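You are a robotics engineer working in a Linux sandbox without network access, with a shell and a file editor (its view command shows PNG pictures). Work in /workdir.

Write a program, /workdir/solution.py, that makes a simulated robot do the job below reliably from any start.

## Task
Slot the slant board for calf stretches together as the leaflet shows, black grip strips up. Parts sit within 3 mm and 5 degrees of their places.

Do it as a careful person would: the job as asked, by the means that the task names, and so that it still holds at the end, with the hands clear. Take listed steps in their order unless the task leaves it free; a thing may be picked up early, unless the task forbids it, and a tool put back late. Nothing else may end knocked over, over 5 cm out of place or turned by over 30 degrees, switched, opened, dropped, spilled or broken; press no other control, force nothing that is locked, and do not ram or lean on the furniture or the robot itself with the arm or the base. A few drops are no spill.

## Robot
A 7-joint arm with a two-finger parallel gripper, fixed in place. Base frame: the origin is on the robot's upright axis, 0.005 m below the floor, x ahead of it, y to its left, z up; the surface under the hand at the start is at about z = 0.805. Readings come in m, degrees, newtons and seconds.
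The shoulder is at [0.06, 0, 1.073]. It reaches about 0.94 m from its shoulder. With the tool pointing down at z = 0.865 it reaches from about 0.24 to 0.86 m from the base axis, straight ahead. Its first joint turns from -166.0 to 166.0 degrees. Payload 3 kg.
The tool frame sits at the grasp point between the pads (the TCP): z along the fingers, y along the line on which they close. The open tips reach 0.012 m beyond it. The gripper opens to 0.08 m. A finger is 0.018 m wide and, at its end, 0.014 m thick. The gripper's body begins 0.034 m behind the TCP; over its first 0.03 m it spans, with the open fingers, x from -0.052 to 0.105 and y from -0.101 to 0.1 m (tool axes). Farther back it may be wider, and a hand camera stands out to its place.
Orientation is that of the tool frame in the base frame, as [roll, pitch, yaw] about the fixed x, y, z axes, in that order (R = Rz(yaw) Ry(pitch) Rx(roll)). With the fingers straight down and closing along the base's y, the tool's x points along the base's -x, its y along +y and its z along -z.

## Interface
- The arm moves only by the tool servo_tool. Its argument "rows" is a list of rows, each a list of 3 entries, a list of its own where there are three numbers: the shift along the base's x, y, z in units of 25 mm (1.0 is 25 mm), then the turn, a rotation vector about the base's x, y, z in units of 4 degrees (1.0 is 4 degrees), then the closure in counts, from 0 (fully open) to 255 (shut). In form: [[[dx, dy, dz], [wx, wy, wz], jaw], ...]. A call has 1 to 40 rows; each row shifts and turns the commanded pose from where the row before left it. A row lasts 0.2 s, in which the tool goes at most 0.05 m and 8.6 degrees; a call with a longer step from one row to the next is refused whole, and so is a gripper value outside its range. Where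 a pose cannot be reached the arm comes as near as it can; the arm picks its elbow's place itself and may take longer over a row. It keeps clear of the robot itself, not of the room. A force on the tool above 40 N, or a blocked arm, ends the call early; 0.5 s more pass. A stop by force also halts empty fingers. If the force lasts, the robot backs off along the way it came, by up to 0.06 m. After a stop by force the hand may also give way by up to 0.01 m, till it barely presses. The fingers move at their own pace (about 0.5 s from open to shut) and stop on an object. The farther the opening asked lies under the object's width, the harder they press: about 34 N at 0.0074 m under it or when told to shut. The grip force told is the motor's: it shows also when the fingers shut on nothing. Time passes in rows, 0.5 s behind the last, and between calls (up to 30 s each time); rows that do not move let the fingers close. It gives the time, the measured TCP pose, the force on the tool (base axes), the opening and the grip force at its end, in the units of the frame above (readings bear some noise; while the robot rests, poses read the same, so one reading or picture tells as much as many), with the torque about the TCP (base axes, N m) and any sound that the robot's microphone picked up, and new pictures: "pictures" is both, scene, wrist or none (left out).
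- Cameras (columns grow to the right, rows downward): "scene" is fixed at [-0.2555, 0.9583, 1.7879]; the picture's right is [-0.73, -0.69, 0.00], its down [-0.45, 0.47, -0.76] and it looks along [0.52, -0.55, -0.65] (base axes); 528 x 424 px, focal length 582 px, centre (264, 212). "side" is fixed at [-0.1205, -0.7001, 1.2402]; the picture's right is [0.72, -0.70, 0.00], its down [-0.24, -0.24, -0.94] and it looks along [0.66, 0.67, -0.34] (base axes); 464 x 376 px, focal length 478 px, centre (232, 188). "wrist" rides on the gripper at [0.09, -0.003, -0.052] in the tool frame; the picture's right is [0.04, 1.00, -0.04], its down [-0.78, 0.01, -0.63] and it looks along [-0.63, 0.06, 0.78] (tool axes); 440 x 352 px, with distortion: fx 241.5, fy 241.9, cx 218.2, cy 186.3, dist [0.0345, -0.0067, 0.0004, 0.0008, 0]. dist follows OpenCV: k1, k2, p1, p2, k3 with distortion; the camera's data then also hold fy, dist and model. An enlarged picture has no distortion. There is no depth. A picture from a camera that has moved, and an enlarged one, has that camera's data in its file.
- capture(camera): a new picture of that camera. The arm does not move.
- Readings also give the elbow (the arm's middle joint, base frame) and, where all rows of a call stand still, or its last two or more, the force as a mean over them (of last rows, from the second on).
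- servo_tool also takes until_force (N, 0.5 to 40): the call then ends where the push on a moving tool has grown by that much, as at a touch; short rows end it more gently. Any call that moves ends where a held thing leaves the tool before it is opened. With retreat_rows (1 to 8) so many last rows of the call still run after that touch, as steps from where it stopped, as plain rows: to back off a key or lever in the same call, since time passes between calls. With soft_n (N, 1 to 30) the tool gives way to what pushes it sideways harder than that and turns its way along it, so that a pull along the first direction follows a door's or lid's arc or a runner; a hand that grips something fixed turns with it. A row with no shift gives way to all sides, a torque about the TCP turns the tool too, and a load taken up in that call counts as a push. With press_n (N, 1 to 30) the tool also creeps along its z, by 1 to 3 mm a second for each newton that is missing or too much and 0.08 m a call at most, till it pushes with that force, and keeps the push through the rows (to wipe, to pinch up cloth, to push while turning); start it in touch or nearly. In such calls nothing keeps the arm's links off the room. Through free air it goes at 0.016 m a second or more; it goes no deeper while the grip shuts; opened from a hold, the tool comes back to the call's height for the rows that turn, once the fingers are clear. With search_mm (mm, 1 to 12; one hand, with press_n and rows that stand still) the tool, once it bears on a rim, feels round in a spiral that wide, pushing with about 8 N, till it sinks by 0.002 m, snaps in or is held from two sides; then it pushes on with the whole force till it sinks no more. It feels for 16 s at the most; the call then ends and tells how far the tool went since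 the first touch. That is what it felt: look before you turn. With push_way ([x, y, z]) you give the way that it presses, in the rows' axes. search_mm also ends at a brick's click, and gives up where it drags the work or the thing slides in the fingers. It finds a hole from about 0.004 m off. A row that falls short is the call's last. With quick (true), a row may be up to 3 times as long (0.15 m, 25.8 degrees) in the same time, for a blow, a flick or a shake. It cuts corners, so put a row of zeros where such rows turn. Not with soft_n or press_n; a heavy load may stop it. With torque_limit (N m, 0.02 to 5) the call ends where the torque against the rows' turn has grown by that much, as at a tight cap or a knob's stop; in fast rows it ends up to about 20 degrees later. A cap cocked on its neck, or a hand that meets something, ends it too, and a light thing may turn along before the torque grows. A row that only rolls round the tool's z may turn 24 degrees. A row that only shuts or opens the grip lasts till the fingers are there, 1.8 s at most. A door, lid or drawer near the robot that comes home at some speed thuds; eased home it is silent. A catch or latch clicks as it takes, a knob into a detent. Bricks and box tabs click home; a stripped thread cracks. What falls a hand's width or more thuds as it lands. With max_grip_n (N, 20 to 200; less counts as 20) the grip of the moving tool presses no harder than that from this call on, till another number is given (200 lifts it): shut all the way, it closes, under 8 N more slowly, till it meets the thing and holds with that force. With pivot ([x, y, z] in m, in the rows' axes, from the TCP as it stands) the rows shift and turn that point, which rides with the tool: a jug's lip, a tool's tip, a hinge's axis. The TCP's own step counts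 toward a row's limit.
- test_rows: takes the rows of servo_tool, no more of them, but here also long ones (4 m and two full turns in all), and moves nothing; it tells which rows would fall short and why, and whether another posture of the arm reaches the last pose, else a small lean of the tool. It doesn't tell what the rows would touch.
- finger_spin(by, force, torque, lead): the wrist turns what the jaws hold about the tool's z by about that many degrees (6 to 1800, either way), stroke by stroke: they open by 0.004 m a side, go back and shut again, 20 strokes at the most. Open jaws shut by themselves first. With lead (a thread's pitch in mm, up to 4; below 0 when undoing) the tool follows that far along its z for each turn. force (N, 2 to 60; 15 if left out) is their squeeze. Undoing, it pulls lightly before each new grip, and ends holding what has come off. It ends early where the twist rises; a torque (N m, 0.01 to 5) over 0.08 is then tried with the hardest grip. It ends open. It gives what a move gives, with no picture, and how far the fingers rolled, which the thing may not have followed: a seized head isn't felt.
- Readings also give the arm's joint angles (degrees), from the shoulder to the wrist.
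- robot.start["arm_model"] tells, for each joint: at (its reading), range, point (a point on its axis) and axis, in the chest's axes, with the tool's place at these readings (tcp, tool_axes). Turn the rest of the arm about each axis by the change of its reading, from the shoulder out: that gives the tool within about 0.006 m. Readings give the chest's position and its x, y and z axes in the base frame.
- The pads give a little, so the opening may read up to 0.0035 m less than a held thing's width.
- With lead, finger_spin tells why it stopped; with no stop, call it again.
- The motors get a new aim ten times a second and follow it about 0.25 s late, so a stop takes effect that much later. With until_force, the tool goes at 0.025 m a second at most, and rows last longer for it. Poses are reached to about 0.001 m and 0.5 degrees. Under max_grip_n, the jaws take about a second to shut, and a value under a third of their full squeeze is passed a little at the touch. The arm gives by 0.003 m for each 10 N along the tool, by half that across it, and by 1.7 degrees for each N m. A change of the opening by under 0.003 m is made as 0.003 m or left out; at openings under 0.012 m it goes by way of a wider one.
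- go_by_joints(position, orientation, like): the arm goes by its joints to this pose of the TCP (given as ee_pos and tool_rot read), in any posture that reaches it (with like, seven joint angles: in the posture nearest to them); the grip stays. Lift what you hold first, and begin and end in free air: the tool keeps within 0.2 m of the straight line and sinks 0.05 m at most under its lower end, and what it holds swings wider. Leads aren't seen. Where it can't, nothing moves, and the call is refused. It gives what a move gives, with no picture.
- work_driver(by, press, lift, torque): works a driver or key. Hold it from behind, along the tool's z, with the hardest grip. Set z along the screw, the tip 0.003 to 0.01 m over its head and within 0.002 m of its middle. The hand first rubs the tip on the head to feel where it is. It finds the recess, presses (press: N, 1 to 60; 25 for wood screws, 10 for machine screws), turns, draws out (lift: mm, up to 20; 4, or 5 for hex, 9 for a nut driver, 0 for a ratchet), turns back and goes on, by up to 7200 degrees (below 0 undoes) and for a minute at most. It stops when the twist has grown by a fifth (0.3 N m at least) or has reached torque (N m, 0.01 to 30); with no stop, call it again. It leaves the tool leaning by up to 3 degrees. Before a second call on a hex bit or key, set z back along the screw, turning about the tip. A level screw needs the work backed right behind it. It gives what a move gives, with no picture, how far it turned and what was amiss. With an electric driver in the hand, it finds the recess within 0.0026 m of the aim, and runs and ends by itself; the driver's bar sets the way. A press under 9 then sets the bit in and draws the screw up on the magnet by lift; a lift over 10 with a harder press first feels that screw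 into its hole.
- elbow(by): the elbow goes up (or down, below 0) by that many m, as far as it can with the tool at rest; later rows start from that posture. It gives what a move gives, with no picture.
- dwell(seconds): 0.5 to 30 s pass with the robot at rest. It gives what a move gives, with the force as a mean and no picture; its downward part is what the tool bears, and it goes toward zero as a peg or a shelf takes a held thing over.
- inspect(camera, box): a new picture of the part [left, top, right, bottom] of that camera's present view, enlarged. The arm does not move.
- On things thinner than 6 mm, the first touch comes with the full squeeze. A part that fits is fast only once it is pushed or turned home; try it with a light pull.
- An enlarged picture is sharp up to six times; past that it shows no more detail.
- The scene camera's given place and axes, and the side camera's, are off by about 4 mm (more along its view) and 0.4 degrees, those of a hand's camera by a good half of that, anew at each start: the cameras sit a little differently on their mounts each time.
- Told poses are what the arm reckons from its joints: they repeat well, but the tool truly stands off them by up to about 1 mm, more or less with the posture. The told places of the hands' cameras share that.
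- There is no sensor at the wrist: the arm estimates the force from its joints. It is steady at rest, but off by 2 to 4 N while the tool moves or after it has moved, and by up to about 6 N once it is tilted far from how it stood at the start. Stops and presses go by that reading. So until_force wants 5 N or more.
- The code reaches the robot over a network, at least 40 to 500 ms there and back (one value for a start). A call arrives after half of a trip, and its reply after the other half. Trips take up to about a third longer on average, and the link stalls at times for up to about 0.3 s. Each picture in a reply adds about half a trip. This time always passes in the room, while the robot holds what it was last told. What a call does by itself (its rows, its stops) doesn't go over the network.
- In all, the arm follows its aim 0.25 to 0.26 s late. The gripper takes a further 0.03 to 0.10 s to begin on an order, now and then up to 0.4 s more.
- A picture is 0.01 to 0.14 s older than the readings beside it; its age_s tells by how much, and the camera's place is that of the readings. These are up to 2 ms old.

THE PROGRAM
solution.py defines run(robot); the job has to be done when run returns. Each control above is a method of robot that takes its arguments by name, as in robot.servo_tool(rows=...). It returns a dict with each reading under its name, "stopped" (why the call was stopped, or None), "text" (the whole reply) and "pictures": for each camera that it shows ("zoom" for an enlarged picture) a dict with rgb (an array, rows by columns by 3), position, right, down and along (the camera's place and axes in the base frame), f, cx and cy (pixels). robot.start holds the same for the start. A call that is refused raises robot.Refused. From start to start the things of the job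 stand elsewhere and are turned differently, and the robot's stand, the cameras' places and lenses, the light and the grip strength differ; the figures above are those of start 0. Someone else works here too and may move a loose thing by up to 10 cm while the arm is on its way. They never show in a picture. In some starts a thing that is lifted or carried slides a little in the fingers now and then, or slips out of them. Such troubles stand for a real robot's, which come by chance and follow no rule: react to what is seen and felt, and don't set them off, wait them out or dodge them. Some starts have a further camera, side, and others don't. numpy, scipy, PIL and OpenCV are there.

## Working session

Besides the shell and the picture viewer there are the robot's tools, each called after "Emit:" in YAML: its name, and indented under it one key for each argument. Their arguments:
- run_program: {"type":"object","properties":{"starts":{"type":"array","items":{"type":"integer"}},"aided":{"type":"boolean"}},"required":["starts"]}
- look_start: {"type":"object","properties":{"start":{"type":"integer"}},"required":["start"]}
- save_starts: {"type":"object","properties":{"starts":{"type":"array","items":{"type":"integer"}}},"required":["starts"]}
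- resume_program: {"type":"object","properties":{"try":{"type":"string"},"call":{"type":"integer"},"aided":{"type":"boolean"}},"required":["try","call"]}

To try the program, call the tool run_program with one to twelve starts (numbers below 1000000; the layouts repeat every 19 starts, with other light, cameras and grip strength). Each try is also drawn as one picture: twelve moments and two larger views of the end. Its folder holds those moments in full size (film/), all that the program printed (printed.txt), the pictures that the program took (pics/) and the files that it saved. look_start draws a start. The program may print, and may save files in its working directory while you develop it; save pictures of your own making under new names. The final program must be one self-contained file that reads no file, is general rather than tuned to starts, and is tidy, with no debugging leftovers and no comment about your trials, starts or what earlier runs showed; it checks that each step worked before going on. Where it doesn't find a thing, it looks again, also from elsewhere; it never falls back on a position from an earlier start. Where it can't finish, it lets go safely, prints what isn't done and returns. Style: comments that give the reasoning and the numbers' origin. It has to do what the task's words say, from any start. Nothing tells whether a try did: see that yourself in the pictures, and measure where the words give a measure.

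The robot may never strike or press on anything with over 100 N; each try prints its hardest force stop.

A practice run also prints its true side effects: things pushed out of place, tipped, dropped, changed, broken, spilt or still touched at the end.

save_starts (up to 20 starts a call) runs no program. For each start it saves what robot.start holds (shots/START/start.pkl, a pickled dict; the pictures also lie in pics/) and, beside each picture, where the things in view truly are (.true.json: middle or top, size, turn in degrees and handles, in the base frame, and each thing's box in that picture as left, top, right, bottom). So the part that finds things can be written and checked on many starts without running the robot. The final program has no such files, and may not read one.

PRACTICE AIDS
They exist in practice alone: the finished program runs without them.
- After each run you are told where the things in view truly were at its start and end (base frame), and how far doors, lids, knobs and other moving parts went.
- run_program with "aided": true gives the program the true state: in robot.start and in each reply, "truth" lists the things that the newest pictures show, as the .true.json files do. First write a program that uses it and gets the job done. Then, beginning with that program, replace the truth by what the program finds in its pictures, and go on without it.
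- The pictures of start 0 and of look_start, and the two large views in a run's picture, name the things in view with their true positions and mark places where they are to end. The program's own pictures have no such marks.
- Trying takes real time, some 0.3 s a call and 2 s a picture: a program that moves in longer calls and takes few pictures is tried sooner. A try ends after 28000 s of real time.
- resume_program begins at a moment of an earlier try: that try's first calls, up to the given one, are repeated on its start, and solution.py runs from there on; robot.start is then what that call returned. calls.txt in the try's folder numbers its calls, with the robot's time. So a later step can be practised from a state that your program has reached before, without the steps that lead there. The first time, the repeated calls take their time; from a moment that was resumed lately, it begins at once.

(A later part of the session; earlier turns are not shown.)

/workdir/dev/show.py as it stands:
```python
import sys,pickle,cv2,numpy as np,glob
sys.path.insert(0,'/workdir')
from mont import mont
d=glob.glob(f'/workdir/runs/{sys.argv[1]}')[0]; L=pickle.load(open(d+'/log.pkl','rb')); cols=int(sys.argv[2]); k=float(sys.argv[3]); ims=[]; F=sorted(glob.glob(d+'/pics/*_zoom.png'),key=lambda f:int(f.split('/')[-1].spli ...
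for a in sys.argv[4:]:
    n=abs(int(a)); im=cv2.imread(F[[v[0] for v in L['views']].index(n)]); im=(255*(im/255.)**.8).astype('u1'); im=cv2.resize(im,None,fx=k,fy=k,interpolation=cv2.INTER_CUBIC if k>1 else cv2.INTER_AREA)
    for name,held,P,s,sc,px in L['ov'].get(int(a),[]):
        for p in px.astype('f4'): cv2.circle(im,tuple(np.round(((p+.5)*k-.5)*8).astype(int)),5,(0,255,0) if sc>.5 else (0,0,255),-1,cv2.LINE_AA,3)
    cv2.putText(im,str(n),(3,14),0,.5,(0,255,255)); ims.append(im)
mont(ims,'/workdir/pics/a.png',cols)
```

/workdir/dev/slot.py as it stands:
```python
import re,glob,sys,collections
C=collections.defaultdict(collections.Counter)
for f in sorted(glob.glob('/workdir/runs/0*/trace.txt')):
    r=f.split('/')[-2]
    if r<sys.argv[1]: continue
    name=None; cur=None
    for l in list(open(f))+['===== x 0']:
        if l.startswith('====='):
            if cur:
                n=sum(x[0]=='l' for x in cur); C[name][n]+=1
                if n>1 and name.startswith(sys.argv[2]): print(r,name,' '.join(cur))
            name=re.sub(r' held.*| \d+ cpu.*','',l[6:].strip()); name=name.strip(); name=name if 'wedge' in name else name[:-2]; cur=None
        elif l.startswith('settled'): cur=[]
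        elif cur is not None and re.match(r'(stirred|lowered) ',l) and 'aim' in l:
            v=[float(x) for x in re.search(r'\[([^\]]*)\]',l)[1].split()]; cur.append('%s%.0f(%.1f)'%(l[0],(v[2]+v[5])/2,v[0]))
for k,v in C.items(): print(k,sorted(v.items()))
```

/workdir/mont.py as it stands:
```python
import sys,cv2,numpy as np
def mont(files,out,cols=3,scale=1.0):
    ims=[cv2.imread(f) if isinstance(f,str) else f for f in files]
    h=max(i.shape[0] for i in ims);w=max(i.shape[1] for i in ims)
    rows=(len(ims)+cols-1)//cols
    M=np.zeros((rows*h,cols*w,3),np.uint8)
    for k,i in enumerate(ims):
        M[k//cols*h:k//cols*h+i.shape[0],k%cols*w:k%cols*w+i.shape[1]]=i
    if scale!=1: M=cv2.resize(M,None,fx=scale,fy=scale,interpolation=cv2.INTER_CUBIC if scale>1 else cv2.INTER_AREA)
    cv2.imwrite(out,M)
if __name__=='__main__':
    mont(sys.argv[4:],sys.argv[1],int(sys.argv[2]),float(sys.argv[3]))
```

Emit:
run_program:
  starts: [130,131,132,133,134,135,136,137,138,139]

```text
start 130: the program ran to its end; ended at 1137 s after 629 calls; force stops 1, the hardest at 40 N; side effects: none; picture: runs/042_start130/film.png
truly, at the start (base frame, m): base plate middle [0.469, 0.068, 0.805], turned -90.0 degrees; low cross rib middle [0.461, -0.192, 0.833], turned 97.0 degrees; tall cross rib middle [0.468, -0.256, 0.853], turned 97.0 degrees; wedge side middle [0.639, 0.058, 0.869], turned 97.0 degrees; wedge side middle [0.708, 0.066, 0.869], turned 97.0 degrees; heel bar middle [0.481, -0.294, 0.819], turned 97.0 degrees; tread slat middle [0.346, 0.54, 0.809], turned 18.0 degrees; tread slat middle [0.413, 0.413, 0.811], turned 99.0 degrees; tread slat middle [0.433, 0.35, 0.811], turned 89.0 degrees; tread slat middle [0.422, 0.284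, 0.811], turned 89.0 degrees; tread slat middle [0.475, -0.434, 0.809], turned -25.0 degrees; add key middle [0.662, -0.26, 0.853], slid to -0.0 (shut 0.0, open 0.002); rib board middle [0.473, -0.29, 0.806], turned -83.0 degrees; start key middle [0.664, -0.3, 0.853], slid to -0.0 (shut 0.0, open 0.002); clear key middle [0.666, -0.34, 0.853], slid to -0.0 (shut 0.0, open 0.002); hold timer middle [0.658, -0.3, 0.824], turned -87.0 degrees
truly, at the end (base frame, m): base plate middle [0.469, 0.067, 0.805], turned -90.0 degrees; low cross rib middle [0.469, 0.117, 0.831], turned 91.0 degrees; tall cross rib middle [0.47, -0.017, 0.851], turned 91.0 degrees; wedge side middle [0.415, 0.067, 0.881], turned -90.0 degrees; wedge side middle [0.524, 0.068, 0.881], turned -90.0 degrees; heel bar middle [0.468, 0.187, 0.869], turned -89.0 degrees; tread slat middle [0.47, 0.008, 0.925], turned -89.0 degrees; tread slat middle [0.47, 0.054, 0.908], turned 91.0 degrees; tread slat middle [0.469, 0.101, 0.891], turned 91.0 degrees; tread slat middle [0.469, 0.147, 0.874], turned 91.0 degrees; tread slat middle [0.47, -0.039, 0.942], turned 91.0 degrees; tread board middle [0.427, 0.378, 0.799], turned -88.0 degrees; wedge board middle [0.674, 0.062, 0.807], turned -83.0 degrees; middle bench drawer middle [0.549, 0.073, 0.663], slid to 0.0 (shut 0.0, open 0.36); yoga block middle [0.674, 0.533, 0.909], turned 79.0 degrees; slant board leaflet middle [0.857, 0.093, 0.927], turned -87.0 degrees
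truly, parts that move: add key slides from 0 (shut) to 2 (open) mm: -0 at the start, -0 to -0 on the way, -0 at the end; start key slides from 0 (shut) to 2 (open) mm: -0 at the start, -0 to -0 on the way, -0 at the end; clear key slides from 0 (shut) to 2 (open) mm: -0 at the start, -0 to -0 on the way, -0 at the end; mat spray trigger turns from 0 (shut) to 20 (open) degrees: -0 at the start, -0 to -0 on the way, -0 at the end; middle bench drawer slides from 0 (shut) to 360 (open) mm: 0 at the start, 0 to 0 on the way, 0 at the end; right bench drawer slides from 0 (shut) to 360 (open) mm: 0 at the start, 0 to 0 on the way, 0 at the end; left bench drawer slides from 0 (shut) to 360 (open) mm: 33.5 at the start, 33.5 to 33.5 on the way, 33.5 at the end
Trouble: the part has slipped out of the fingers.
Trouble: the fingers met something at the heel bar.
Trouble: the fingers met something at the heel bar.
Trouble: the fingers met something at the heel bar.
Trouble: the part has slipped out of the fingers.
The slant board is put together.

start 131: the program ran to its end; ended at 841 s after 509 calls; force stops 0; side effects: none; picture: runs/042_start131/film.png
truly, at the start (base frame, m): base plate middle [0.349, 0.416, 0.814], turned -39.0 degrees; low cross rib middle [0.496, 0.272, 0.84], turned 130.0 degrees; tall cross rib middle [0.534, 0.225, 0.858], turned 130.0 degrees; wedge side middle [0.413, 0.541, 0.874], turned 141.0 degrees; wedge side middle [0.454, 0.591, 0.874], turned 141.0 degrees; heel bar middle [0.584, 0.157, 0.827], turned 136.0 degrees; tread slat middle [-0.001, 0.744, 0.818], turned 24.0 degrees; tread slat middle [0.051, 0.62, 0.82], turned 160.0 degrees; tread slat middle [0.124, 0.577, 0.82], turned 144.0 degrees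; tread slat middle [0.194, 0.563, 0.82], turned 152.0 degrees; tread slat middle [0.71, 0.047, 0.812], turned 45.0 degrees; tread board middle [0.104, 0.612, 0.808], turned -28.0 degrees
truly, at the end (base frame, m): base plate middle [0.351, 0.415, 0.814], turned -39.0 degrees; low cross rib middle [0.315, 0.444, 0.839], turned 141.0 degrees; tall cross rib middle [0.412, 0.365, 0.857], turned 140.0 degrees; wedge side middle [0.318, 0.376, 0.885], turned -39.0 degrees; wedge side middle [0.383, 0.454, 0.885], turned -39.0 degrees; heel bar middle [0.264, 0.486, 0.874], turned 140.0 degrees; tread slat middle [0.394, 0.38, 0.926], turned -40.0 degrees; tread slat middle [0.36, 0.407, 0.91], turned 140.0 degrees; tread slat middle [0.326, 0.435, 0.894], turned 140.0 degrees; tread slat middle [0.293, 0.462, 0.879], turned -40.0 degrees; tread slat middle [0.428, 0.352, 0.942], turned 140.0 degrees; tread board middle [0.104, 0.612, 0.808], turned -28.0 degrees; wedge board middle [0.433, 0.566, 0.815], turned -39.0 degrees; slant board leaflet middle [0.531, 0.743, 0.937], turned -40.0 degrees; middle bench drawer middle [0.375, 0.478, 0.673], slid to 0.0 (shut 0.0, open 0.36); yoga block middle [0.19, 0.871, 0.842], turned 41.0 degrees
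truly, parts that move: add key slides from 0 (shut) to 2 (open) mm: -0 at the start, -0 to -0 on the way, -0 at the end; start key slides from 0 (shut) to 2 (open) mm: -0 at the start, -0 to -0 on the way, -0 at the end; clear key slides from 0 (shut) to 2 (open) mm: -0 at the start, -0 to -0 on the way, -0 at the end; middle bench drawer slides from 0 (shut) to 360 (open) mm: 0 at the start, 0 to 0 on the way, 0 at the end; mat spray trigger turns from 0 (shut) to 20 (open) degrees: -0 at the start, -0 to -0 on the way, -0 at the end; left bench drawer slides from 0 (shut) to 360 (open) mm: 0 at the start, 0 to 0 on the way, 0 at the end
The slant board is put together.

start 132: the program ran to its end; ended at 2666 s after 1147 calls; force stops 0; side effects: none; picture: runs/042_start132/film.png
truly, at the start (base frame, m): base plate middle [0.363, 0.408, 0.813], turned -49.0 degrees; low cross rib middle [0.529, 0.265, 0.842], turned 130.0 degrees; tall cross rib middle [0.57, 0.216, 0.861], turned 130.0 degrees; wedge side middle [0.516, 0.539, 0.877], turned 133.0 degrees; wedge side middle [0.566, 0.586, 0.877], turned 133.0 degrees; heel bar middle [0.576, 0.148, 0.828], turned 128.0 degrees; tread slat middle [0.054, 0.803, 0.816], turned 19.0 degrees; tread slat middle [0.122, 0.676, 0.819], turned 130.0 degrees; tread slat middle [0.187, 0.645, 0.819], turned 124.0 degrees; tread slat middle [0.306, 0.662, 0.819], turned 128.0 degrees; tread slat middle [0.723, 0.072, 0.816], turned -152.0 degrees; rib board middle [0.592, 0.19, 0.814], turned -50.0 degrees; add key middle [0.736, 0.292, 0.862], slid to -0.0 (shut 0.0, open 0.002); wedge board middle [0.541, 0.562, 0.815], turned -47.0 degrees
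truly, at the end (base frame, m): base plate middle [0.372, 0.41, 0.813], turned -50.0 degrees; low cross rib middle [0.34, 0.447, 0.84], turned 131.0 degrees; tall cross rib middle [0.427, 0.346, 0.859], turned 131.0 degrees; wedge side middle [0.331, 0.374, 0.889], turned -49.0 degrees; wedge side middle [0.413, 0.445, 0.889], turned -49.0 degrees; heel bar middle [0.295, 0.5, 0.877], turned 131.0 degrees; tread slat middle [0.442, 0.33, 0.95], turned -49.0 degrees; tread slat middle [0.381, 0.4, 0.916], turned 131.0 degrees; tread slat middle [0.351, 0.435, 0.899], turned 131.0 degrees; tread slat middle [0.32, 0.47, 0.883], turned 131.0 degrees; tread slat middle [0.411, 0.365, 0.933], turned -49.0 degrees; tread board middle [0.167, 0.657, 0.807], turned -46.0 degrees; wedge board middle [0.541, 0.562, 0.815], turned -47.0 degrees; middle bench drawer middle [0.44, 0.505, 0.672], slid to 0.0 (shut 0.0, open 0.36)
truly, parts that move: add key slides from 0 (shut) to 2 (open) mm: -0 at the start, -0 to -0 on the way, -0 at the end; start key slides from 0 (shut) to 2 (open) mm: -0 at the start, -0 to -0 on the way, -0 at the end; clear key slides from 0 (shut) to 2 (open) mm: -0 at the start, -0 to -0 on the way, -0 at the end; middle bench drawer slides from 0 (shut) to 360 (open) mm: 0 at the start, 0 to 0 on the way, 0 at the end; mat spray trigger turns from 0 (shut) to 20 (open) degrees: -0 at the start, -0 to -0 on the way, -0 at the end; right bench drawer slides from 0 (shut) to 360 (open) mm: 61.9 at the start, 61.9 to 61.9 on the way, 61.9 at the end; log book cover turns from 0 (shut) to 178 (open) degrees: -0 at the start, -0 to -0 on the way, -0 at the end; left bench drawer slides from 0 (shut) to 360 (open) mm: 0 at the start, 0 to 0 on the way, 0 at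 the end
Trouble: the wedge does not go in.
Trouble: the wedge does not go in.
Trouble: the wedge does not go in.
Trouble: the wedge does not go in.
Trouble: the wedge does not go in.
Trouble: the wedge does not go in.
Trouble: the wedge does not go in.
The slant board is put together.

start 133: the program ran to its end; ended at 1103 s after 592 calls; force stops 0; side effects: none; picture: runs/042_start133/film.png
truly, at the start (base frame, m): base plate middle [0.5, 0.128, 0.816], turned -78.0 degrees; low cross rib middle [0.499, -0.103, 0.846], turned 99.0 degrees; tall cross rib middle [0.509, -0.17, 0.867], turned 99.0 degrees; wedge side middle [0.653, 0.158, 0.884], turned 98.0 degrees; wedge side middle [0.726, 0.168, 0.884], turned 98.0 degrees; heel bar middle [0.505, -0.254, 0.832], turned 76.0 degrees; tread slat middle [0.444, 0.531, 0.822], turned 90.0 degrees; tread slat middle [0.443, 0.47, 0.822], turned 83.0 degrees; tread slat middle [0.41, 0.38, 0.822], turned -102.0 degrees; tread slat middle [0.453, 0.637, 0.814], turned -86.0 degrees; tread slat middle [0.556, -0.426, 0.814], turned -78.0 degrees; rib board middle [0.515, -0.207, 0.817], turned -81.0 degrees; add key middle [0.703, -0.217, 0.864], slid to -0.0 (shut 0.0, open 0.002); start key middle [0.707, -0.257, 0.864], slid to -0.0 (shut 0.0, open 0.002); hold timer middle [0.702, -0.257, 0.834], turned -84.0 degrees; clear key middle [0.712, -0.296, 0.864], slid to -0.0 (shut 0.0, open 0.002)
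truly, at the end (base frame, m): base plate middle [0.5, 0.129, 0.816], turned -78.0 degrees; low cross rib middle [0.489, 0.18, 0.844], turned 102.0 degrees; tall cross rib middle [0.518, 0.041, 0.865], turned 102.0 degrees; wedge side middle [0.443, 0.116, 0.897], turned -78.0 degrees; wedge side middle [0.556, 0.141, 0.897], turned -78.0 degrees; heel bar middle [0.473, 0.254, 0.885], turned -78.0 degrees; tread slat middle [0.523, 0.018, 0.962], turned -78.0 degrees; tread slat middle [0.492, 0.163, 0.908], turned 102.0 degrees; tread slat middle [0.482, 0.212, 0.89], turned -78.0 degrees; tread slat middle [0.503, 0.115, 0.926], turned -78.0 degrees; tread slat middle [0.513, 0.066, 0.944], turned -78.0 degrees; tread board middle [0.45, 0.454, 0.809], turned -87.0 degrees; wedge board middle [0.69, 0.163, 0.818], turned -82.0 degrees; middle bench drawer middle [0.55, 0.124, 0.674], slid to 0.0359 (shut 0.0, open 0.36); yoga block middle [0.699, 0.606, 0.919], turned 95.0 degrees
truly, parts that move: add key slides from 0 (shut) to 2 (open) mm: -0 at the start, -0 to -0 on the way, -0 at the end; start key slides from 0 (shut) to 2 (open) mm: -0 at the start, -0 to -0 on the way, -0 at the end; clear key slides from 0 (shut) to 2 (open) mm: -0 at the start, -0 to -0 on the way, -0 at the end; mat spray trigger turns from 0 (shut) to 20 (open) degrees: -0 at the start, -0 to -0 on the way, -0 at the end; middle bench drawer slides from 0 (shut) to 360 (open) mm: 35.9 at the start, 35.9 to 35.9 on the way, 35.9 at the end; left bench drawer slides from 0 (shut) to 360 (open) mm: 0 at the start, 0 to 0 on the way, 0 at the end; right bench drawer slides from 0 (shut) to 360 (open) mm: 0 at the start, 0 to 0 on the way, 0 at the end
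Trouble: the part has slipped out of the fingers.
Trouble: the part has slipped out of the fingers.
Trouble: the slat is not home.
The slant board is put together.

start 134: the program ran to its end; ended at 1056 s after 508 calls; force stops 0; side effects: none; picture: runs/042_start134/film.png
truly, at the start (base frame, m): base plate middle [0.547, 0.068, 0.819], turned -98.0 degrees; low cross rib middle [0.528, -0.159, 0.85], turned 87.0 degrees; tall cross rib middle [0.527, -0.228, 0.871], turned 89.0 degrees; wedge side middle [0.702, 0.02, 0.888], turned 88.0 degrees; wedge side middle [0.777, 0.017, 0.888], turned 88.0 degrees; heel bar middle [0.499, -0.297, 0.835], turned 113.0 degrees; tread slat middle [0.499, 0.584, 0.822], turned -48.0 degrees; tread slat middle [0.526, 0.445, 0.825], turned 100.0 degrees; tread slat middle [0.505, 0.372, 0.825], turned 97.0 degrees; tread slat middle [0.511, 0.308, 0.825], turned 90.0 degrees; tread slat middle [0.493, -0.431, 0.823], turned 121.0 degrees; rib board middle [0.527, -0.266, 0.82], turned -91.0 degrees; add key middle [0.697, -0.297, 0.867], slid to -0.0 (shut 0.0, open 0.002); start key middle [0.697, -0.337, 0.867], slid to -0.0 (shut 0.0, open 0.002); hold timer middle [0.691, -0.337, 0.837], turned -91.0 degrees; clear key middle [0.697, -0.377, 0.867], slid to -0.0 (shut 0.0, open 0.002)
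truly, at the end (base frame, m): base plate middle [0.546, 0.068, 0.819], turned -98.0 degrees; low cross rib middle [0.553, 0.121, 0.848], turned 82.0 degrees; tall cross rib middle [0.533, -0.022, 0.869], turned 82.0 degrees; wedge side middle [0.488, 0.077, 0.901], turned -98.0 degrees; wedge side middle [0.604, 0.06, 0.901], turned -98.0 degrees; heel bar middle [0.564, 0.197, 0.889], turned 82.0 degrees; tread slat middle [0.53, -0.045, 0.967], turned -98.0 degrees; tread slat middle [0.544, 0.054, 0.931], turned 82.0 degrees; tread slat middle [0.551, 0.104, 0.912], turned 82.0 degrees; tread slat middle [0.558, 0.154, 0.894], turned 82.0 degrees; tread slat middle [0.537, 0.004, 0.949], turned 82.0 degrees; tread board middle [0.521, 0.399, 0.812], turned -90.0 degrees; wedge board middle [0.739, 0.018, 0.821], turned -92.0 degrees; middle bench drawer middle [0.576, 0.059, 0.677], slid to 0.0432 (shut 0.0, open 0.36); slant board leaflet middle [0.927, 0.063, 0.941], turned -90.0 degrees; yoga block middle [0.81, 0.494, 0.846], turned -2.0 degrees
truly, parts that move: add key slides from 0 (shut) to 2 (open) mm: -0 at the start, -0 to -0 on the way, -0 at the end; start key slides from 0 (shut) to 2 (open) mm: -0 at the start, -0 to -0 on the way, -0 at the end; clear key slides from 0 (shut) to 2 (open) mm: -0 at the start, -0 to -0 on the way, -0 at the end; mat spray trigger turns from 0 (shut) to 20 (open) degrees: -0 at the start, -0 to -0 on the way, -0 at the end; middle bench drawer slides from 0 (shut) to 360 (open) mm: 43.2 at the start, 43.2 to 43.2 on the way, 43.2 at the end; left bench drawer slides from 0 (shut) to 360 (open) mm: 0 at the start, 0 to 0 on the way, 0 at the end
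Trouble: the slat is not where it was seen.
The slant board is put together.

start 135: the program ran to its end; ended at 1081 s after 500 calls; force stops 0; side effects: none; picture: runs/042_start135/film.png
truly, at the start (base frame, m): base plate middle [0.459, 0.376, 0.809], turned -50.0 degrees; low cross rib middle [0.635, 0.239, 0.84], turned 122.0 degrees; tall cross rib middle [0.672, 0.181, 0.86], turned 122.0 degrees; wedge side middle [0.597, 0.496, 0.878], turned 126.0 degrees; wedge side middle [0.657, 0.54, 0.878], turned 126.0 degrees; heel bar middle [0.713, 0.102, 0.825], turned -60.0 degrees; tread slat middle [0.13, 0.733, 0.812], turned -91.0 degrees; tread slat middle [0.231, 0.647, 0.815], turned 157.0 degrees; tread slat middle [0.308, 0.617, 0.815], turned 146.0 degrees; tread slat middle [0.331, 0.554, 0.815], turned 142.0 degrees; tread slat middle [0.746, -0.018, 0.813], turned 54.0 degrees; wedge board middle [0.627, 0.518, 0.811], turned -54.0 degrees; rib board middle [0.692, 0.149, 0.81], turned -58.0 degrees; tread board middle [0.274, 0.632, 0.802], turned -44.0 degrees; middle bench drawer middle [0.55, 0.451, 0.667], slid to 0.0 (shut 0.0, open 0.36)
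truly, at the end (base frame, m): base plate middle [0.459, 0.376, 0.809], turned -50.0 degrees; low cross rib middle [0.425, 0.417, 0.837], turned 130.0 degrees; tall cross rib middle [0.516, 0.306, 0.858], turned 130.0 degrees; wedge side middle [0.414, 0.338, 0.89], turned -50.0 degrees; wedge side middle [0.503, 0.414, 0.89], turned -50.0 degrees; heel bar middle [0.377, 0.476, 0.878], turned -50.0 degrees; tread slat middle [0.468, 0.365, 0.92], turned 130.0 degrees; tread slat middle [0.436, 0.404, 0.902], turned 130.0 degrees; tread slat middle [0.404, 0.442, 0.884], turned 130.0 degrees; tread slat middle [0.532, 0.288, 0.956], turned -50.0 degrees; tread slat middle [0.5, 0.327, 0.938], turned 130.0 degrees; tread board middle [0.274, 0.632, 0.802], turned -44.0 degrees; wedge board middle [0.627, 0.518, 0.811], turned -54.0 degrees; middle bench drawer middle [0.55, 0.451, 0.667], slid to 0.0 (shut 0.0, open 0.36); yoga block middle [0.402, 0.865, 0.836], turned -9.0 degrees
truly, parts that move: middle bench drawer slides from 0 (shut) to 360 (open) mm: 0 at the start, 0 to 0 on the way, 0 at the end; add key slides from 0 (shut) to 2 (open) mm: -0 at the start, -0 to -0 on the way, -0 at the end; start key slides from 0 (shut) to 2 (open) mm: -0 at the start, -0 to -0 on the way, -0 at the end; clear key slides from 0 (shut) to 2 (open) mm: -0 at the start, -0 to -0 on the way, -0 at the end; right bench drawer slides from 0 (shut) to 360 (open) mm: 0 at the start, 0 to 0 on the way, 0 at the end; left bench drawer slides from 0 (shut) to 360 (open) mm: 0 at the start, 0 to 0 on the way, 0 at the end
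The slant board is put together.

start 136: the program ran to its end; ended at 728 s after 448 calls; force stops 0; side effects: none; picture: runs/042_start136/film.png
truly, at the start (base frame, m): base plate middle [0.384, 0.385, 0.804], turned -68.0 degrees; low cross rib middle [0.516, 0.232, 0.832], turned -57.0 degrees; tall cross rib middle [0.543, 0.206, 0.849], turned 125.0 degrees; wedge side middle [0.521, 0.474, 0.866], turned 122.0 degrees; wedge side middle [0.571, 0.52, 0.866], turned 122.0 degrees; heel bar middle [0.547, 0.104, 0.819], turned -52.0 degrees; tread slat middle [0.091, 0.801, 0.807], turned 42.0 degrees; tread slat middle [0.171, 0.685, 0.81], turned 142.0 degrees; tread slat middle [0.191, 0.609, 0.81], turned -56.0 degrees; tread slat middle [0.244, 0.575, 0.81], turned 132.0 degrees; tread slat middle [0.612, 0.058, 0.81], turned -62.0 degrees; tread board middle [0.19, 0.647, 0.799], turned -56.0 degrees
truly, at the end (base frame, m): base plate middle [0.383, 0.383, 0.804], turned -69.0 degrees; low cross rib middle [0.366, 0.427, 0.83], turned -68.0 degrees; tall cross rib middle [0.413, 0.308, 0.849], turned 112.0 degrees; wedge side middle [0.334, 0.364, 0.878], turned -68.0 degrees; wedge side middle [0.432, 0.402, 0.878], turned -68.0 degrees; heel bar middle [0.34, 0.491, 0.866], turned -68.0 degrees; tread slat middle [0.421, 0.288, 0.937], turned -68.0 degrees; tread slat middle [0.388, 0.371, 0.904], turned 112.0 degrees; tread slat middle [0.371, 0.413, 0.888], turned -68.0 degrees; tread slat middle [0.355, 0.455, 0.871], turned 112.0 degrees; tread slat middle [0.404, 0.33, 0.92], turned -68.0 degrees; tread board middle [0.19, 0.647, 0.799], turned -56.0 degrees; wedge board middle [0.543, 0.502, 0.806],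 turned -58.0 degrees; middle bench drawer middle [0.447, 0.464, 0.663], slid to 0.0 (shut 0.0, open 0.36); slant board leaflet middle [0.667, 0.678, 0.927], turned -53.0 degrees; yoga block middle [0.346, 0.895, 0.833], turned 26.0 degrees
truly, parts that move: add key slides from 0 (shut) to 2 (open) mm: -0 at the start, -0 to -0 on the way, -0 at the end; start key slides from 0 (shut) to 2 (open) mm: -0 at the start, -0 to -0 on the way, -0 at the end; clear key slides from 0 (shut) to 2 (open) mm: -0 at the start, -0 to -0 on the way, -0 at the end; middle bench drawer slides from 0 (shut) to 360 (open) mm: 0 at the start, 0 to 0 on the way, 0 at the end; mat spray trigger turns from 0 (shut) to 20 (open) degrees: -0 at the start, -0 to -0 on the way, -0 at the end; left bench drawer slides from 0 (shut) to 360 (open) mm: 0 at the start, 0 to 0 on the way, 0 at the end
The slant board is put together.

start 137: the program ran to its end; ended at 1032 s after 576 calls; force stops 0; side effects: none; picture: runs/042_start137/film.png
truly, at the start (base frame, m): base plate middle [0.598, 0.148, 0.819], turned -88.0 degrees; low cross rib middle [0.611, -0.068, 0.848], turned 92.0 degrees; tall cross rib middle [0.613, -0.134, 0.868], turned 92.0 degrees; wedge side middle [0.743, 0.142, 0.884], turned 94.0 degrees; wedge side middle [0.814, 0.147, 0.884], turned 94.0 degrees; heel bar middle [0.577, -0.23, 0.834], turned -44.0 degrees; tread slat middle [0.493, 0.62, 0.823], turned -4.0 degrees; tread slat middle [0.519, 0.497, 0.825], turned 95.0 degrees; tread slat middle [0.537, 0.431, 0.825], turned 94.0 degrees; tread slat middle [0.568, 0.369, 0.825], turned 84.0 degrees; tread slat middle [0.58, -0.342, 0.821], turned -108.0 degrees; rib board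 middle [0.614, -0.169, 0.82], turned -88.0 degrees; add key middle [0.787, -0.178, 0.868], slid to -0.0 (shut 0.0, open 0.002)
truly, at the end (base frame, m): base plate middle [0.597, 0.147, 0.819], turned -88.0 degrees; low cross rib middle [0.595, 0.197, 0.846], turned 92.0 degrees; tall cross rib middle [0.599, 0.062, 0.866], turned 92.0 degrees; wedge side middle [0.541, 0.145, 0.896], turned -88.0 degrees; wedge side middle [0.652, 0.149, 0.896], turned -88.0 degrees; heel bar middle [0.592, 0.269, 0.885], turned -88.0 degrees; tread slat middle [0.595, 0.181, 0.907], turned -88.0 degrees; tread slat middle [0.594, 0.228, 0.89], turned 92.0 degrees; tread slat middle [0.601, 0.039, 0.959], turned 92.0 degrees; tread slat middle [0.599, 0.087, 0.941], turned 92.0 degrees; tread slat middle [0.597, 0.134, 0.924], turned -88.0 degrees; tread board middle [0.55, 0.462, 0.813], turned -82.0 degrees; wedge board middle [0.779, 0.145, 0.821], turned -86.0 degrees; middle bench drawer middle [0.678, 0.148, 0.677], slid to 0.0 (shut 0.0, open 0.36); slant board leaflet middle [0.973, 0.206, 0.942], turned -85.0 degrees; yoga block middle [0.821, 0.577, 0.847], turned -15.0 degrees
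truly, parts that move: add key slides from 0 (shut) to 2 (open) mm: -0 at the start, -0 to -0 on the way, -0 at the end; middle bench drawer slides from 0 (shut) to 360 (open) mm: 0 at the start, 0 to 0 on the way, 0 at the end; start key slides from 0 (shut) to 2 (open) mm: -0 at the start, -0 to -0 on the way, -0 at the end; clear key slides from 0 (shut) to 2 (open) mm: -0 at the start, -0 to -0 on the way, -0 at the end; mat spray trigger turns from 0 (shut) to 20 (open) degrees: -0 at the start, -0 to -0 on the way, -0 at the end; right bench drawer slides from 0 (shut) to 360 (open) mm: 37.6 at the start, 37.6 to 37.6 on the way, 37.6 at the end; left bench drawer slides from 0 (shut) to 360 (open) mm: 0 at the start, 0 to 0 on the way, 0 at the end
Trouble: the slat is not where it was seen.
The slant board is put together.

start 138: the program ran to its end; ended at 897 s after 506 calls; force stops 0; side effects: none; picture: runs/042_start138/film.png
truly, at the start (base frame, m): base plate middle [0.525, 0.199, 0.804], turned -85.0 degrees; low cross rib middle [0.531, -0.013, 0.834], turned 93.0 degrees; tall cross rib middle [0.534, -0.079, 0.854], turned 93.0 degrees; wedge side middle [0.685, 0.204, 0.871], turned 100.0 degrees; wedge side middle [0.755, 0.216, 0.871], turned 100.0 degrees; heel bar middle [0.546, -0.125, 0.82], turned 104.0 degrees; tread slat middle [0.472, 0.66, 0.808], turned 41.0 degrees; tread slat middle [0.47, 0.537, 0.811], turned 88.0 degrees; tread slat middle [0.49, 0.48, 0.811], turned 89.0 degrees; tread slat middle [0.474, 0.424, 0.811], turned 92.0 degrees; tread slat middle [0.556, -0.234, 0.811], turned -120.0 degrees; rib board middle [0.536, -0.115, 0.805], turned -87.0 degrees; add key middle [0.72,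 -0.145, 0.853], slid to -0.0 (shut 0.0, open 0.002); start key middle [0.723, -0.185, 0.853], slid to -0.0 (shut 0.0, open 0.002); clear key middle [0.727, -0.225, 0.853], slid to -0.0 (shut 0.0, open 0.002); hold timer middle [0.717, -0.186, 0.823], turned -85.0 degrees
truly, at the end (base frame, m): base plate middle [0.525, 0.199, 0.804], turned -86.0 degrees; low cross rib middle [0.521, 0.249, 0.832], turned 94.0 degrees; tall cross rib middle [0.532, 0.112, 0.852], turned 94.0 degrees; wedge side middle [0.469, 0.194, 0.883], turned -85.0 degrees; wedge side middle [0.581, 0.203, 0.883], turned -85.0 degrees; heel bar middle [0.514, 0.322, 0.871], turned 94.0 degrees; tread slat middle [0.53, 0.137, 0.929], turned -86.0 degrees; tread slat middle [0.522, 0.233, 0.894], turned 94.0 degrees; tread slat middle [0.518, 0.281, 0.876], turned 94.0 degrees; tread slat middle [0.534, 0.089, 0.946], turned 94.0 degrees; tread slat middle [0.526, 0.185, 0.911], turned -86.0 degrees; tread board middle [0.49, 0.51, 0.798], turned -91.0 degrees; wedge board middle [0.72, 0.21, 0.806], turned -80.0 degrees; middle bench drawer middle [0.607, 0.201, 0.663], slid to 0.0 (shut 0.0, open 0.36); slant board leaflet middle [0.901, 0.231, 0.927], turned -83.0 degrees; yoga block middle [0.75, 0.644, 0.832], turned 159.0 degrees
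truly, parts that move: add key slides from 0 (shut) to 2 (open) mm: -0 at the start, -0 to -0 on the way, -0 at the end; start key slides from 0 (shut) to 2 (open) mm: -0 at the start, -0 to -0 on the way, -0 at the end; clear key slides from 0 (shut) to 2 (open) mm: -0 at the start, -0 to -0 on the way, -0 at the end; mat spray trigger turns from 0 (shut) to 20 (open) degrees: -0 at the start, -0 to -0 on the way, -0 at the end; middle bench drawer slides from 0 (shut) to 360 (open) mm: 0 at the start, 0 to 0 on the way, 0 at the end; right bench drawer slides from 0 (shut) to 360 (open) mm: 46.1 at the start, 46.1 to 46.1 on the way, 46.1 at the end; left bench drawer slides from 0 (shut) to 360 (open) mm: 0 at the start, 0 to 0 on the way, 0 at the end
Trouble: the slat is not where it was seen.
The slant board is put together.

start 139: the program ran to its end; ended at 827 s after 494 calls; force stops 0; side effects: none; picture: runs/042_start139/film.png
truly, at the start (base frame, m): base plate middle [0.517, 0.173, 0.808], turned -82.0 degrees; low cross rib middle [0.543, -0.029, 0.836], turned 99.0 degrees; tall cross rib middle [0.551, -0.091, 0.855], turned 98.0 degrees; wedge side middle [0.701, 0.242, 0.871], turned 96.0 degrees; wedge side middle [0.768, 0.249, 0.871], turned 96.0 degrees; heel bar middle [0.578, -0.176, 0.823], turned -79.0 degrees; tread slat middle [0.519, 0.665, 0.811], turned 144.0 degrees; tread slat middle [0.52, 0.529, 0.814], turned 89.0 degrees; tread slat middle [0.476, 0.468, 0.814], turned 98.0 degrees; tread slat middle [0.512, 0.387, 0.814], turned 74.0 degrees; tread slat middle [0.568, -0.327, 0.806], turned 108.0 degrees; tread board middle [0.5, 0.497, 0.802], turned -90.0 degrees; wedge board middle [0.734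, 0.246, 0.81], turned -84.0 degrees
truly, at the end (base frame, m): base plate middle [0.517, 0.173, 0.808], turned -82.0 degrees; low cross rib middle [0.51, 0.221, 0.834], turned 98.0 degrees; tall cross rib middle [0.529, 0.092, 0.853], turned 98.0 degrees; wedge side middle [0.465, 0.165, 0.882], turned -81.0 degrees; wedge side middle [0.57, 0.18, 0.882], turned -82.0 degrees; heel bar middle [0.5, 0.288, 0.871], turned -82.0 degrees; tread slat middle [0.526, 0.115, 0.925], turned 98.0 degrees; tread slat middle [0.519, 0.16, 0.909], turned 98.0 degrees; tread slat middle [0.512, 0.205, 0.892], turned 98.0 degrees; tread slat middle [0.506, 0.25, 0.876], turned -82.0 degrees; tread slat middle [0.532, 0.071, 0.942], turned 99.0 degrees; tread board middle [0.5, 0.497, 0.802], turned -90.0 degrees; wedge board middle [0.734, 0.246, 0.81], turned -84.0 degrees; middle bench drawer middle [0.634, 0.182, 0.667], slid to 0.0 (shut 0.0, open 0.36)
truly, parts that move: start key slides from 0 (shut) to 2 (open) mm: -0 at the start, -0 to -0 on the way, -0 at the end; add key slides from 0 (shut) to 2 (open) mm: -0 at the start, -0 to -0 on the way, -0 at the end; clear key slides from 0 (shut) to 2 (open) mm: -0 at the start, -0 to -0 on the way, -0 at the end; middle bench drawer slides from 0 (shut) to 360 (open) mm: 0 at the start, 0 to 0 on the way, 0 at the end; mat spray trigger turns from 0 (shut) to 20 (open) degrees: -0 at the start, -0 to -0 on the way, -0 at the end; left bench drawer slides from 0 (shut) to 360 (open) mm: 0 at the start, 0 to 0 on the way, 0 at the end
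The slant board is put together.
```

```bash
cd /workdir && python3 dev/slot.py 042 'wedge' | sed -E 's/ s[0-9]+\([^)]*\)//g' | cut -c1-200; grep -B6 -A2 'passed its limit' runs/042_start130/trace.txt | sed -E 's/ q \[[^]]*\]//; s/ +/ /g' | cut -c1-220
```

```text
042_start130 wedge 2 l3(-0.9) l1(-1.1)
042_start131 wedge 2 l3(-0.7) l1(0.4)
042_start131 wedge 3 l47(-1.3) l37(-0.2) l28(0.8) l0(1.1)
042_start132 wedge 2 l27(-0.4) l1(-0.7)
042_start132 wedge 3 l42(-0.6) l42(0.1) l42(0.7) l43(0.7) l42(0.4) l42(0.7) l43(0.5)
042_start132 wedge 3 l42(-0.2) l43(0.7) l43(0.3) l42(-0.5) l42(0.5) l42(0.7) l42(-0.1)
042_start132 wedge 3 l42(-0.9) l42(0.5) l41(-0.3) l42(-0.2) l43(0.4) l42(0.5) l42(0.9)
042_start132 wedge 3 l40(-1.4) l40(-0.6) l42(0.5) l41(-0.5) l40(0.4) l41(0.4) l42(0.4)
042_start132 wedge 3 l40(0.1) l42(0.3) l42(0.5) l41(0.5) l41(1.4) l42(1.0) l41(2.0)
042_start132 wedge 3 l41(-1.4) l41(-0.2) l42(0.4) l41(-0.0) l42(0.8) l40(-0.3) l41(1.0)
042_start132 wedge 3 l39(-0.6) l41(-1.5) l42(0.2) l42(-0.2) l40(0.3) l40(-0.3) l39(0.0)
042_start132 wedge 3 l41(-1.7) l41(-1.2) l41(-1.1) l19(0.1) l0(-0.6)
042_start133 wedge 2 l22(0.7) l0(1.1)
042_start133 wedge 3 l8(0.4) l-0(0.1)
042_start135 wedge 2 l3(-0.2) l1(-0.0)
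042_start135 wedge 3 l4(-0.9) l1(-0.7)
042_start136 wedge 2 l16(0.7) l1(1.1)
042_start136 wedge 3 l20(0.5) l1(0.3)
042_start137 wedge 2 l9(0.8) l1(1.2)
042_start137 wedge 3 l39(-0.5) l40(-0.7) l39(-0.0) l3(0.2) l1(0.5)
042_start138 wedge 2 l42(-1.3) l2(-1.0)
042_start139 wedge 2 l18(-0.2) l1(-0.2)
042_start139 wedge 3 l24(-1.0) l0(-0.9)
tall rib [(1, 6), (2, 4)]
low rib [(1, 7), (2, 3)]
wedge 2 [(1, 1), (2, 9)]
wedge 3 [(1, 3), (2, 4), (4, 1), (5, 2), (7, 7)]
heel bar [(1, 10)]
slat [(1, 49), (2, 1)]
track heel bar 0.89 [ 0.01 -0.45 3.21 -1.61 -1.78 -0.39] [391, 393]
grip heel bar [ 0. -0. 6. 0. 0. 0.] roll 0 w 25.67 41.67 88.4 [-51.06 717.15 821.43 56.01 -0.02 -0.04 0. ] None
 #394 t806 16 [ 510.6 -557.5 867.2] F [0.0, -1.2, 0.8] w 42.1 0.0 lag [0. 0.3 0.8] [0.1 0.2 0.2]
track heel bar 0.92 [-0.08 0.35 -0.02 -0. 0.02 -0. ] [395]
 #396 t808 10 {'until_force': 9} [ 510.8 -557.9 822.4] F [0.5, -0.5, 1.7] w 42.1 0.0 lag [0.1 0.3 1. ] [0.1 0.2 0.2]
 #397 t810 2 [ 510.8 -557.8 822.3] F [0.7, -0.6, 1.6] w 27.0 0.1 lag [0.1 0.4 0.9] [0.1 0.2 0.2]
 #398 t810 2 [ 510.8 -557.8 822.5] F [1.3, -0.1, 0.5] w 27.3 4.4 stops so far: 1, the hardest at 40 N stopped in row 1: the force on the tool passed its limit at 40 N (the readings are from after the stop); the commanded
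 #399 t812 3 [ 510.7 -557.3 852.6] F [3.2, 0.4, -2.0] w 25.2 34.0 stops so far: 1, the hardest at 40 N lag [-0.1 0.5 0.1] [-0. 0.1 -0. ]
===== heel bar 4 held 399 cpu 159
```

```bash
cd /workdir && grep -n '===== wedge' runs/042_start132/trace.txt; sed -n '/===== wedge 2 /,$p' runs/042_start132/trace.txt | grep -v '^   #' | sed -E 's/ +/ /g; s/ stop 0.0 0.0//' | cut -c1-160 | head -50
```

```text
131:===== wedge 2  130 cpu 37
143:===== wedge 2 held 140 cpu 37
183:===== wedge 2  171 cpu 38
190:===== wedge 3  175 cpu 39
201:===== wedge 3 held 185 cpu 39
318:===== wedge 3 held 274 cpu 47
435:===== wedge 3 held 363 cpu 55
552:===== wedge 3 held 452 cpu 62
561:===== wedge 3  459 cpu 62
572:===== wedge 3 held 469 cpu 62
687:===== wedge 3 held 558 cpu 69
805:===== wedge 3 held 649 cpu 76
919:===== wedge 3 held 738 cpu 81
929:===== wedge 3  748 cpu 81
941:===== wedge 3 held 758 cpu 82
1057:===== wedge 3 held 847 cpu 89
1131:===== wedge 3  906 cpu 90
===== wedge 2 130 cpu 37
track wedge 0.81 [ 0.07 0.14 -0.18 -0.24 -0.13 0.02] [132, 134]
refresh wedge 0.88 [ 0.05 0.1 -0.4 -0.04 0.09 0.01]
grip wedge [-0. -0. 13. 0. 0. 0.] roll 0 w 11.81 27.81 105.48 [ 51.71 708.68 887.38 -98.68 19.7 -3.02 0. ] None
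track wedge 0.97 [-0.02 0.05 0.06 -0. 0.01 0.01] [136]
===== wedge 2 held 140 cpu 37
hold 0.92 [0.92] [ 0.2 0.23 -0.35 -0.02 0.26 0.04] [142]
build 0.85 [0.28 0.27 0.55 0. 0.01 0.02] [144, 146]
 tall rib 0.83 [ 0.02 -0.21 -0.2 -0.03 0.11 0.26]
 low rib 0.84 [-0.07 -0.41 -0.18 0.02 0.07 -0.2 ]
hold 0.83 [0.38, 0.9, 0.85] [-1.81 -1.29 0.37 -0.12 -0.32 0.12] [149, 150, 151]
settled [-1.24 -0.48 84.65 -1.27 0.19 84.86] aim 85.18
stirred [-2.51 -0.06 81.82 -2.57 -0.17 82.26] aim 81.68
stirred [-2.13 -0.39 44.02 -2.19 -0.5 44.46] aim 43.29
stirred [-1.36 -0.55 41.26 -1.39 -0.75 41.47] aim 40.83
stirred [-1.25 -0.4 38.39 -1.36 -0.52 39.07] aim 38.86
lowered [-0.37 -0.15 27.02 -0.43 -0.21 27.46] aim 27.45
hold 0.92 [0.82, 0.93, 0.9] [ 0.34 -0.35 -0.54 -0.09 -0.15 0.02] [161, 162, 163]
stirred [-0.04 -0.5 31.99 -0.13 -0.31 32.54] aim 31.13
stirred [-0.69 -0.26 29.7 -0.63 -0.17 29.34] aim 28.63
stirred [-0.69 -0.31 26.71 -0.63 -0.26 26.34] aim 26.13
stirred [-0.74 -0.49 21.18 -0.72 -0.25 21.04] aim 20.64
lowered [-0.7 -0.33 1.14 -0.61 -0.24 0.53] aim 0.74
===== wedge 2 171 cpu 38
build 0.68 [ 0.27 0.68 -0.48 -0. 0.01 0.12] [173, 175]
 tall rib 0.83 [ 0.14 -0.04 -0.25 0.02 0.13 0.47]
 low rib 0.81 [-0.24 0.52 -0.42 -0.37 0.05 0.12]
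 wedge 0.84 [-0.01 0.25 0.5 0.17 0.09 -0.38]
===== wedge 3 175 cpu 39
track wedge 0.88 [ 0.07 -0.08 1.2 -0.11 -0.27 -0.01] [177, 179]
grip wedge [ 0. 0. 13. 0. 0. 0.] roll 0 w 11.81 27.81 36.88 [ 50.95 776.86 888.11 -97.91 19.95 -2.84 0. ] None
track wedge 0.96 [ 0.18 -0.23 -0.02 0.02 0.03 -0.02] [181]
===== wedge 3 held 185 cpu 39
hold 0.92 [0.92] [ 0.2 -0.15 -0.48 0.01 0.25 -0.02] [187]
build 0.83 [-0.05 0.19 -0.2 0. 0. 0.02] [189, 191]
 tall rib 0.86 [-0.05 -0.07 -0.38 0.06 0.11 0.47]
 low rib 0.85 [-0.09 0.31 -0.26 -0.4 0.03 0.24]
hold 0.85 [0.79, 0.79, 0.87] [-2. -0.76 -0.08 -0.1 -0.26 0.11] [194, 195, 196]
settled [-1.15 0.76 85.59 -1.17 0.73 85.71] aim 85.18
stirred [-0.86 0.23 82.13 -0.95 0.15 82.71] aim 81.68
stirred [-0.57 0.03 44.86 -0.62 -0.28 45.21] aim 43.29
stirred [-0.56 0.26 42.32 -0.54 0.31 42.21] aim 40.83
stirred [-0.45 0.67 41.76 -0.5 0.36 42.11] aim 38.86
lowered [-0.58 0.84 42.02 -0.56 0.48 41.91] aim 38.86
hold 0.86 [0.93, 0.85, 0.83] [ 0.21 0.06 -0.66 -0.14 -0.29 0.03] [206, 207, 208]
stirred [-0.22 0.36 46.11 -0.2 -0.05 45.98] aim 42.63
stirred [ 0.66 0.04 43.08 0.64 0.04 43.18] aim 40.13
stirred [ 0.12 -0.19 42.44 0.18 0.04 42.08] aim 37.63
lowered [ 0.11 -0.05 42.24 0.17 0.18 41.88] aim 37.63
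hold 0.88 [0.96, 0.89, 0.84] [ 0.33 -0.43 0.29 -0.05 -0.24 -0.03] [215, 216, 217]
```

```bash
cd /workdir && sed -n '208,262p' runs/042_start132/trace.txt | sed -E 's/ q \[[^]]*\]//; s/ +/ /g; s/ stop 0.0 0.0//; s/the force on the tool changed.*tool got/TOUCH/' | cut -c1-160; python3 dev/show.py 042_start132 3 1.3 -215 -216 -217 215 216 217
```

```text
 low rib 0.85 [-0.09 0.31 -0.26 -0.4 0.03 0.24]
 #192 t421 2 [ 420.5 425.7 1022.6] F [-1.4, -1.9, -2.7] w 11.8 29.1 lag [ 0.6 -0.1 -0.1] [-0.1 -0.2 -0.2]
 #193 t422 2 [ 420.3 426.2 1005.2] F [-0.2, 1.3, -2.4] w 11.8 28.9 lag [0.4 0.4 0.5] [-0.1 -0.2 -0.2]
hold 0.85 [0.79, 0.79, 0.87] [-2. -0.76 -0.08 -0.1 -0.26 0.11] [194, 195, 196]
 #197 t425 2 {'until_force': 12} [422.7 425.1 996.2] F [-2.6, 0.1, -2.4] w 11.8 28.7 lag [0.8 0.7 0.1] [-0.2 0.1 -0. ]
 #198 t426 3 {'until_force': 7} [422.7 425. 984.6] F [-0.2, -1.0, -3.0] w 11.8 29.0 lag [0.8 0.5 0.5] [-0.2 0.2 -0.1]
settled [-1.15 0.76 85.59 -1.17 0.73 85.71] aim 85.18
 #199 t432 26 [422.4 424.6 981.4] F [-1.7, -2.8, 0.2] w 11.8 28.9 lag [0.5 0.1 0.8] [-0.4 0.1 -0.1]
stirred [-0.86 0.23 82.13 -0.95 0.15 82.71] aim 81.68
 #200 t436 12 {'until_force': 7} [422.3 424.3 946.5] F [-2.4, 0.4, 0.7] w 11.8 29.0 lag [ 0.4 -0.2 1.3] [-0.4 0. -0.2]
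 #201 t442 26 [422.4 424.1 944. ] F [-1.4, -1.6, 2.0] w 11.8 29.4 lag [ 0.5 -0.4 1.8] [-0.4 0.2 -0.2]
stirred [-0.57 0.03 44.86 -0.62 -0.28 45.21] aim 43.29
 #202 t448 26 [422.7 424.1 941.2] F [-2.9, -1.1, 1.6] w 11.8 29.3 lag [ 0.7 -0.2 1.4] [-0. 0.1 0. ]
stirred [-0.56 0.26 42.32 -0.54 0.31 42.21] aim 40.83
 #203 t454 26 [422.7 424.2 940.9] F [-4.1, 0.5, 5.2] w 11.8 29.3 lag [0.2 0.4 3.1] [-0.1 -0.2 -0.1]
stirred [-0.45 0.67 41.76 -0.5 0.36 42.11] aim 38.86
 #204 t455 6 {'until_force': 7} [422.9 424.3 940.9] F [-5.0, -0.2, 1.0] w 11.8 28.8 stopped in row 3: TOUCH lag [0.4 0.5 3.1] [ 0. 0. -0.2]
lowered [-0.58 0.84 42.02 -0.56 0.48 41.91] aim 38.86
 #205 t457 2 [423.6 422.9 948.3] F [0.0, -0.8, -3.2] w 11.8 28.3 lag [ 1.1 -0.9 2.5] [ 0.2 0.2 -0.2]
hold 0.86 [0.93, 0.85, 0.83] [ 0.21 0.06 -0.66 -0.14 -0.29 0.03] [206, 207, 208]
 #209 t460 1 {'until_force': 12} [423.1 423.9 948.2] F [-1.2, -2.0, -3.0] w 11.8 28.7 lag [ 1.3 -0.3 2.1] [-0.3 0.1 -0.2]
 #210 t466 26 [422.7 423.4 945.5] F [-1.2, -1.0, -1.5] w 11.8 29.2 lag [ 0.9 -0.8 3.4] [ 0. 0.1 -0.2]
stirred [-0.22 0.36 46.11 -0.2 -0.05 45.98] aim 42.63
 #211 t472 26 [423.2 422.8 942.6] F [-2.2, -4.1, -1.1] w 11.8 28.9 lag [ 1.1 -1. 3. ] [-0.1 0.1 -0. ]
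stirred [ 0.66 0.04 43.08 0.64 0.04 43.18] aim 40.13
 #212 t478 26 [422.9 423. 941.7] F [-3.2, 0.3, 4.9] w 11.8 28.6 lag [ 0.4 -0.4 4.6] [0. 0.2 0.1]
stirred [ 0.12 -0.19 42.44 0.18 0.04 42.08] aim 37.63
 #213 t479 5 {'until_force': 8} [423. 423.1 941.5] F [-2.7, 2.0, -0.2] w 11.8 28.7 stopped in row 3: TOUCH lag [ 0.5 -0.3 4.4] [0. 0.2 0.1]
lowered [ 0.11 -0.05 42.24 0.17 0.18 41.88] aim 37.63
 #214 t480 2 [424.3 422.6 948. ] F [-2.1, -0.9, -4.1] w 11.8 28.9 lag [ 1.8 -0.8 2.9] [ 0.2 0.2 -0.2]
hold 0.88 [0.96, 0.89, 0.84] [ 0.33 -0.43 0.29 -0.05 -0.24 -0.03] [215, 216, 217]
 #218 t483 1 {'until_force': 12} [423.3 423.2 948.3] F [-1.1, 0.0, -3.5] w 11.8 28.8 lag [ 1.2 -1.2 3. ] [-0.1 0. -0.2]
 #219 t489 26 [423. 423.6 945.3] F [-3.5, -1.5, -0.2] w 11.8 29.4 lag [ 0.9 -0.8 4. ] [-0.2 0.1 -0.2]
stirred [-0.04 0.3 46.12 -0.07 -0.21 46.31] aim 42.26
 #220 t495 26 [423.4 422.8 943.1] F [-3.3, -0.9, 1.0] w 11.8 29.1 lag [ 0.9 -1.2 4.3] [-0.2 0.2 0. ]
stirred [ 0.83 -0.36 43.92 0.8 -0.23 44.12] aim 39.76
 #221 t501 26 [423.3 422.7 941.6] F [-4.5, -2.3, 3.1] w 11.8 28.9 lag [ 0.5 -0.9 5.3] [-0.5 -0.2 0.1]
stirred [ 1.22 -0.46 41.89 1.05 -0.28 43.01] aim 37.26
 #222 t503 5 {'until_force': 8} [423.3 423.1 941.2] F [-3.1, -0.2, 0.6] w 11.8 28.8 stopped in row 3: TOUCH lag [ 0.5 -0.5 4.9] [-0.5 0.1 0.1]
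lowered [ 0.73 -0.42 41.76 0.63 -0.09 42.42] aim 37.26
 #223 t504 2 [424.4 422.3 948.4] F [-1.7, -0.8, -3.5] w 11.8 28.9 lag [ 1.6 -1.3 4.1] [-0. 0.2 -0.1]
hold 0.88 [0.89, 0.88, 0.84] [ 1.06 0.46 -0.56 -0.07 -0.8 0.03] [224, 225, 226]
 #227 t507 1 {'until_force': 12} [423.6 422.7 950.1] F [-2.2, -1.5, -1.6] w 11.8 29.1 lag [ 1.9 -1.3 5. ] [-0.1 -0. -0.1]
 #228 t513 26 [423.2 423.3 946.6] F [-1.3, -0.7, 1.1] w 11.8 28.7 lag [ 1.5 -0.7 5.5] [-0.4 -0.1 -0.2]
stirred [ 0.6 0.75 46.82 0.46 0.39 47.72] aim 41.87
 #229 t519 26 [423.5 422.8 944.3] F [-2.8, 0.0, 1.7] w 11.8 29.1 lag [ 1.4 -0.7 5.7] [-0.3 -0.1 -0.2]
stirred [ 1.08 0.65 44.66 0.98 0.29 45.32] aim 39.37
 #230 t525 26 [423.5 422.8 942. ] F [-0.9, -0.8, 3.4] w 11.8 28.6 lag [ 1.1 -0.4 5.9] [-0.2 -0.1 0.1]
stirred [ 0.99 0.43 42.49 0.92 0.58 42.92] aim 36.87
 #231 t527 5 {'until_force': 10} [423.5 423. 941.8] F [-4.5, -1.0, 2.4] w 11.8 29.1 stopped in row 4: TOUCH lag [ 1.1 -0.2 5.7] [-0.2 0.1 -0.1]
lowered [ 0.74 0.6 42.42 0.71 0.43 42.62] aim 36.87
 #232 t528 2 [424.2 422. 949.5] F [0.1, 0.3, -2.0] w 11.8 28.7 lag [ 1.8 -1.2 5.4] [ 0.1 0.3 -0.1]
hold 0.88 [0.93, 0.89, 0.83] [ 0.43 -0.04 -0.12 -0.02 -0.26 -0.06] [233, 234, 235]
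 #236 t531 1 {'until_force': 12} [423.8 423.2 949.4] F [-1.0, -0.5, -2.9] w 11.8 29.2 lag [ 2.1 -0.9 5. ] [-0.4 0. -0.2]
 #237 t537 26 [424. 423.8 946. ] F [-1.3, 0.4, -2.4] w 11.8 28.8 lag [ 2.3 -0.3 5.6] [-0.2 -0. -0. ]
```

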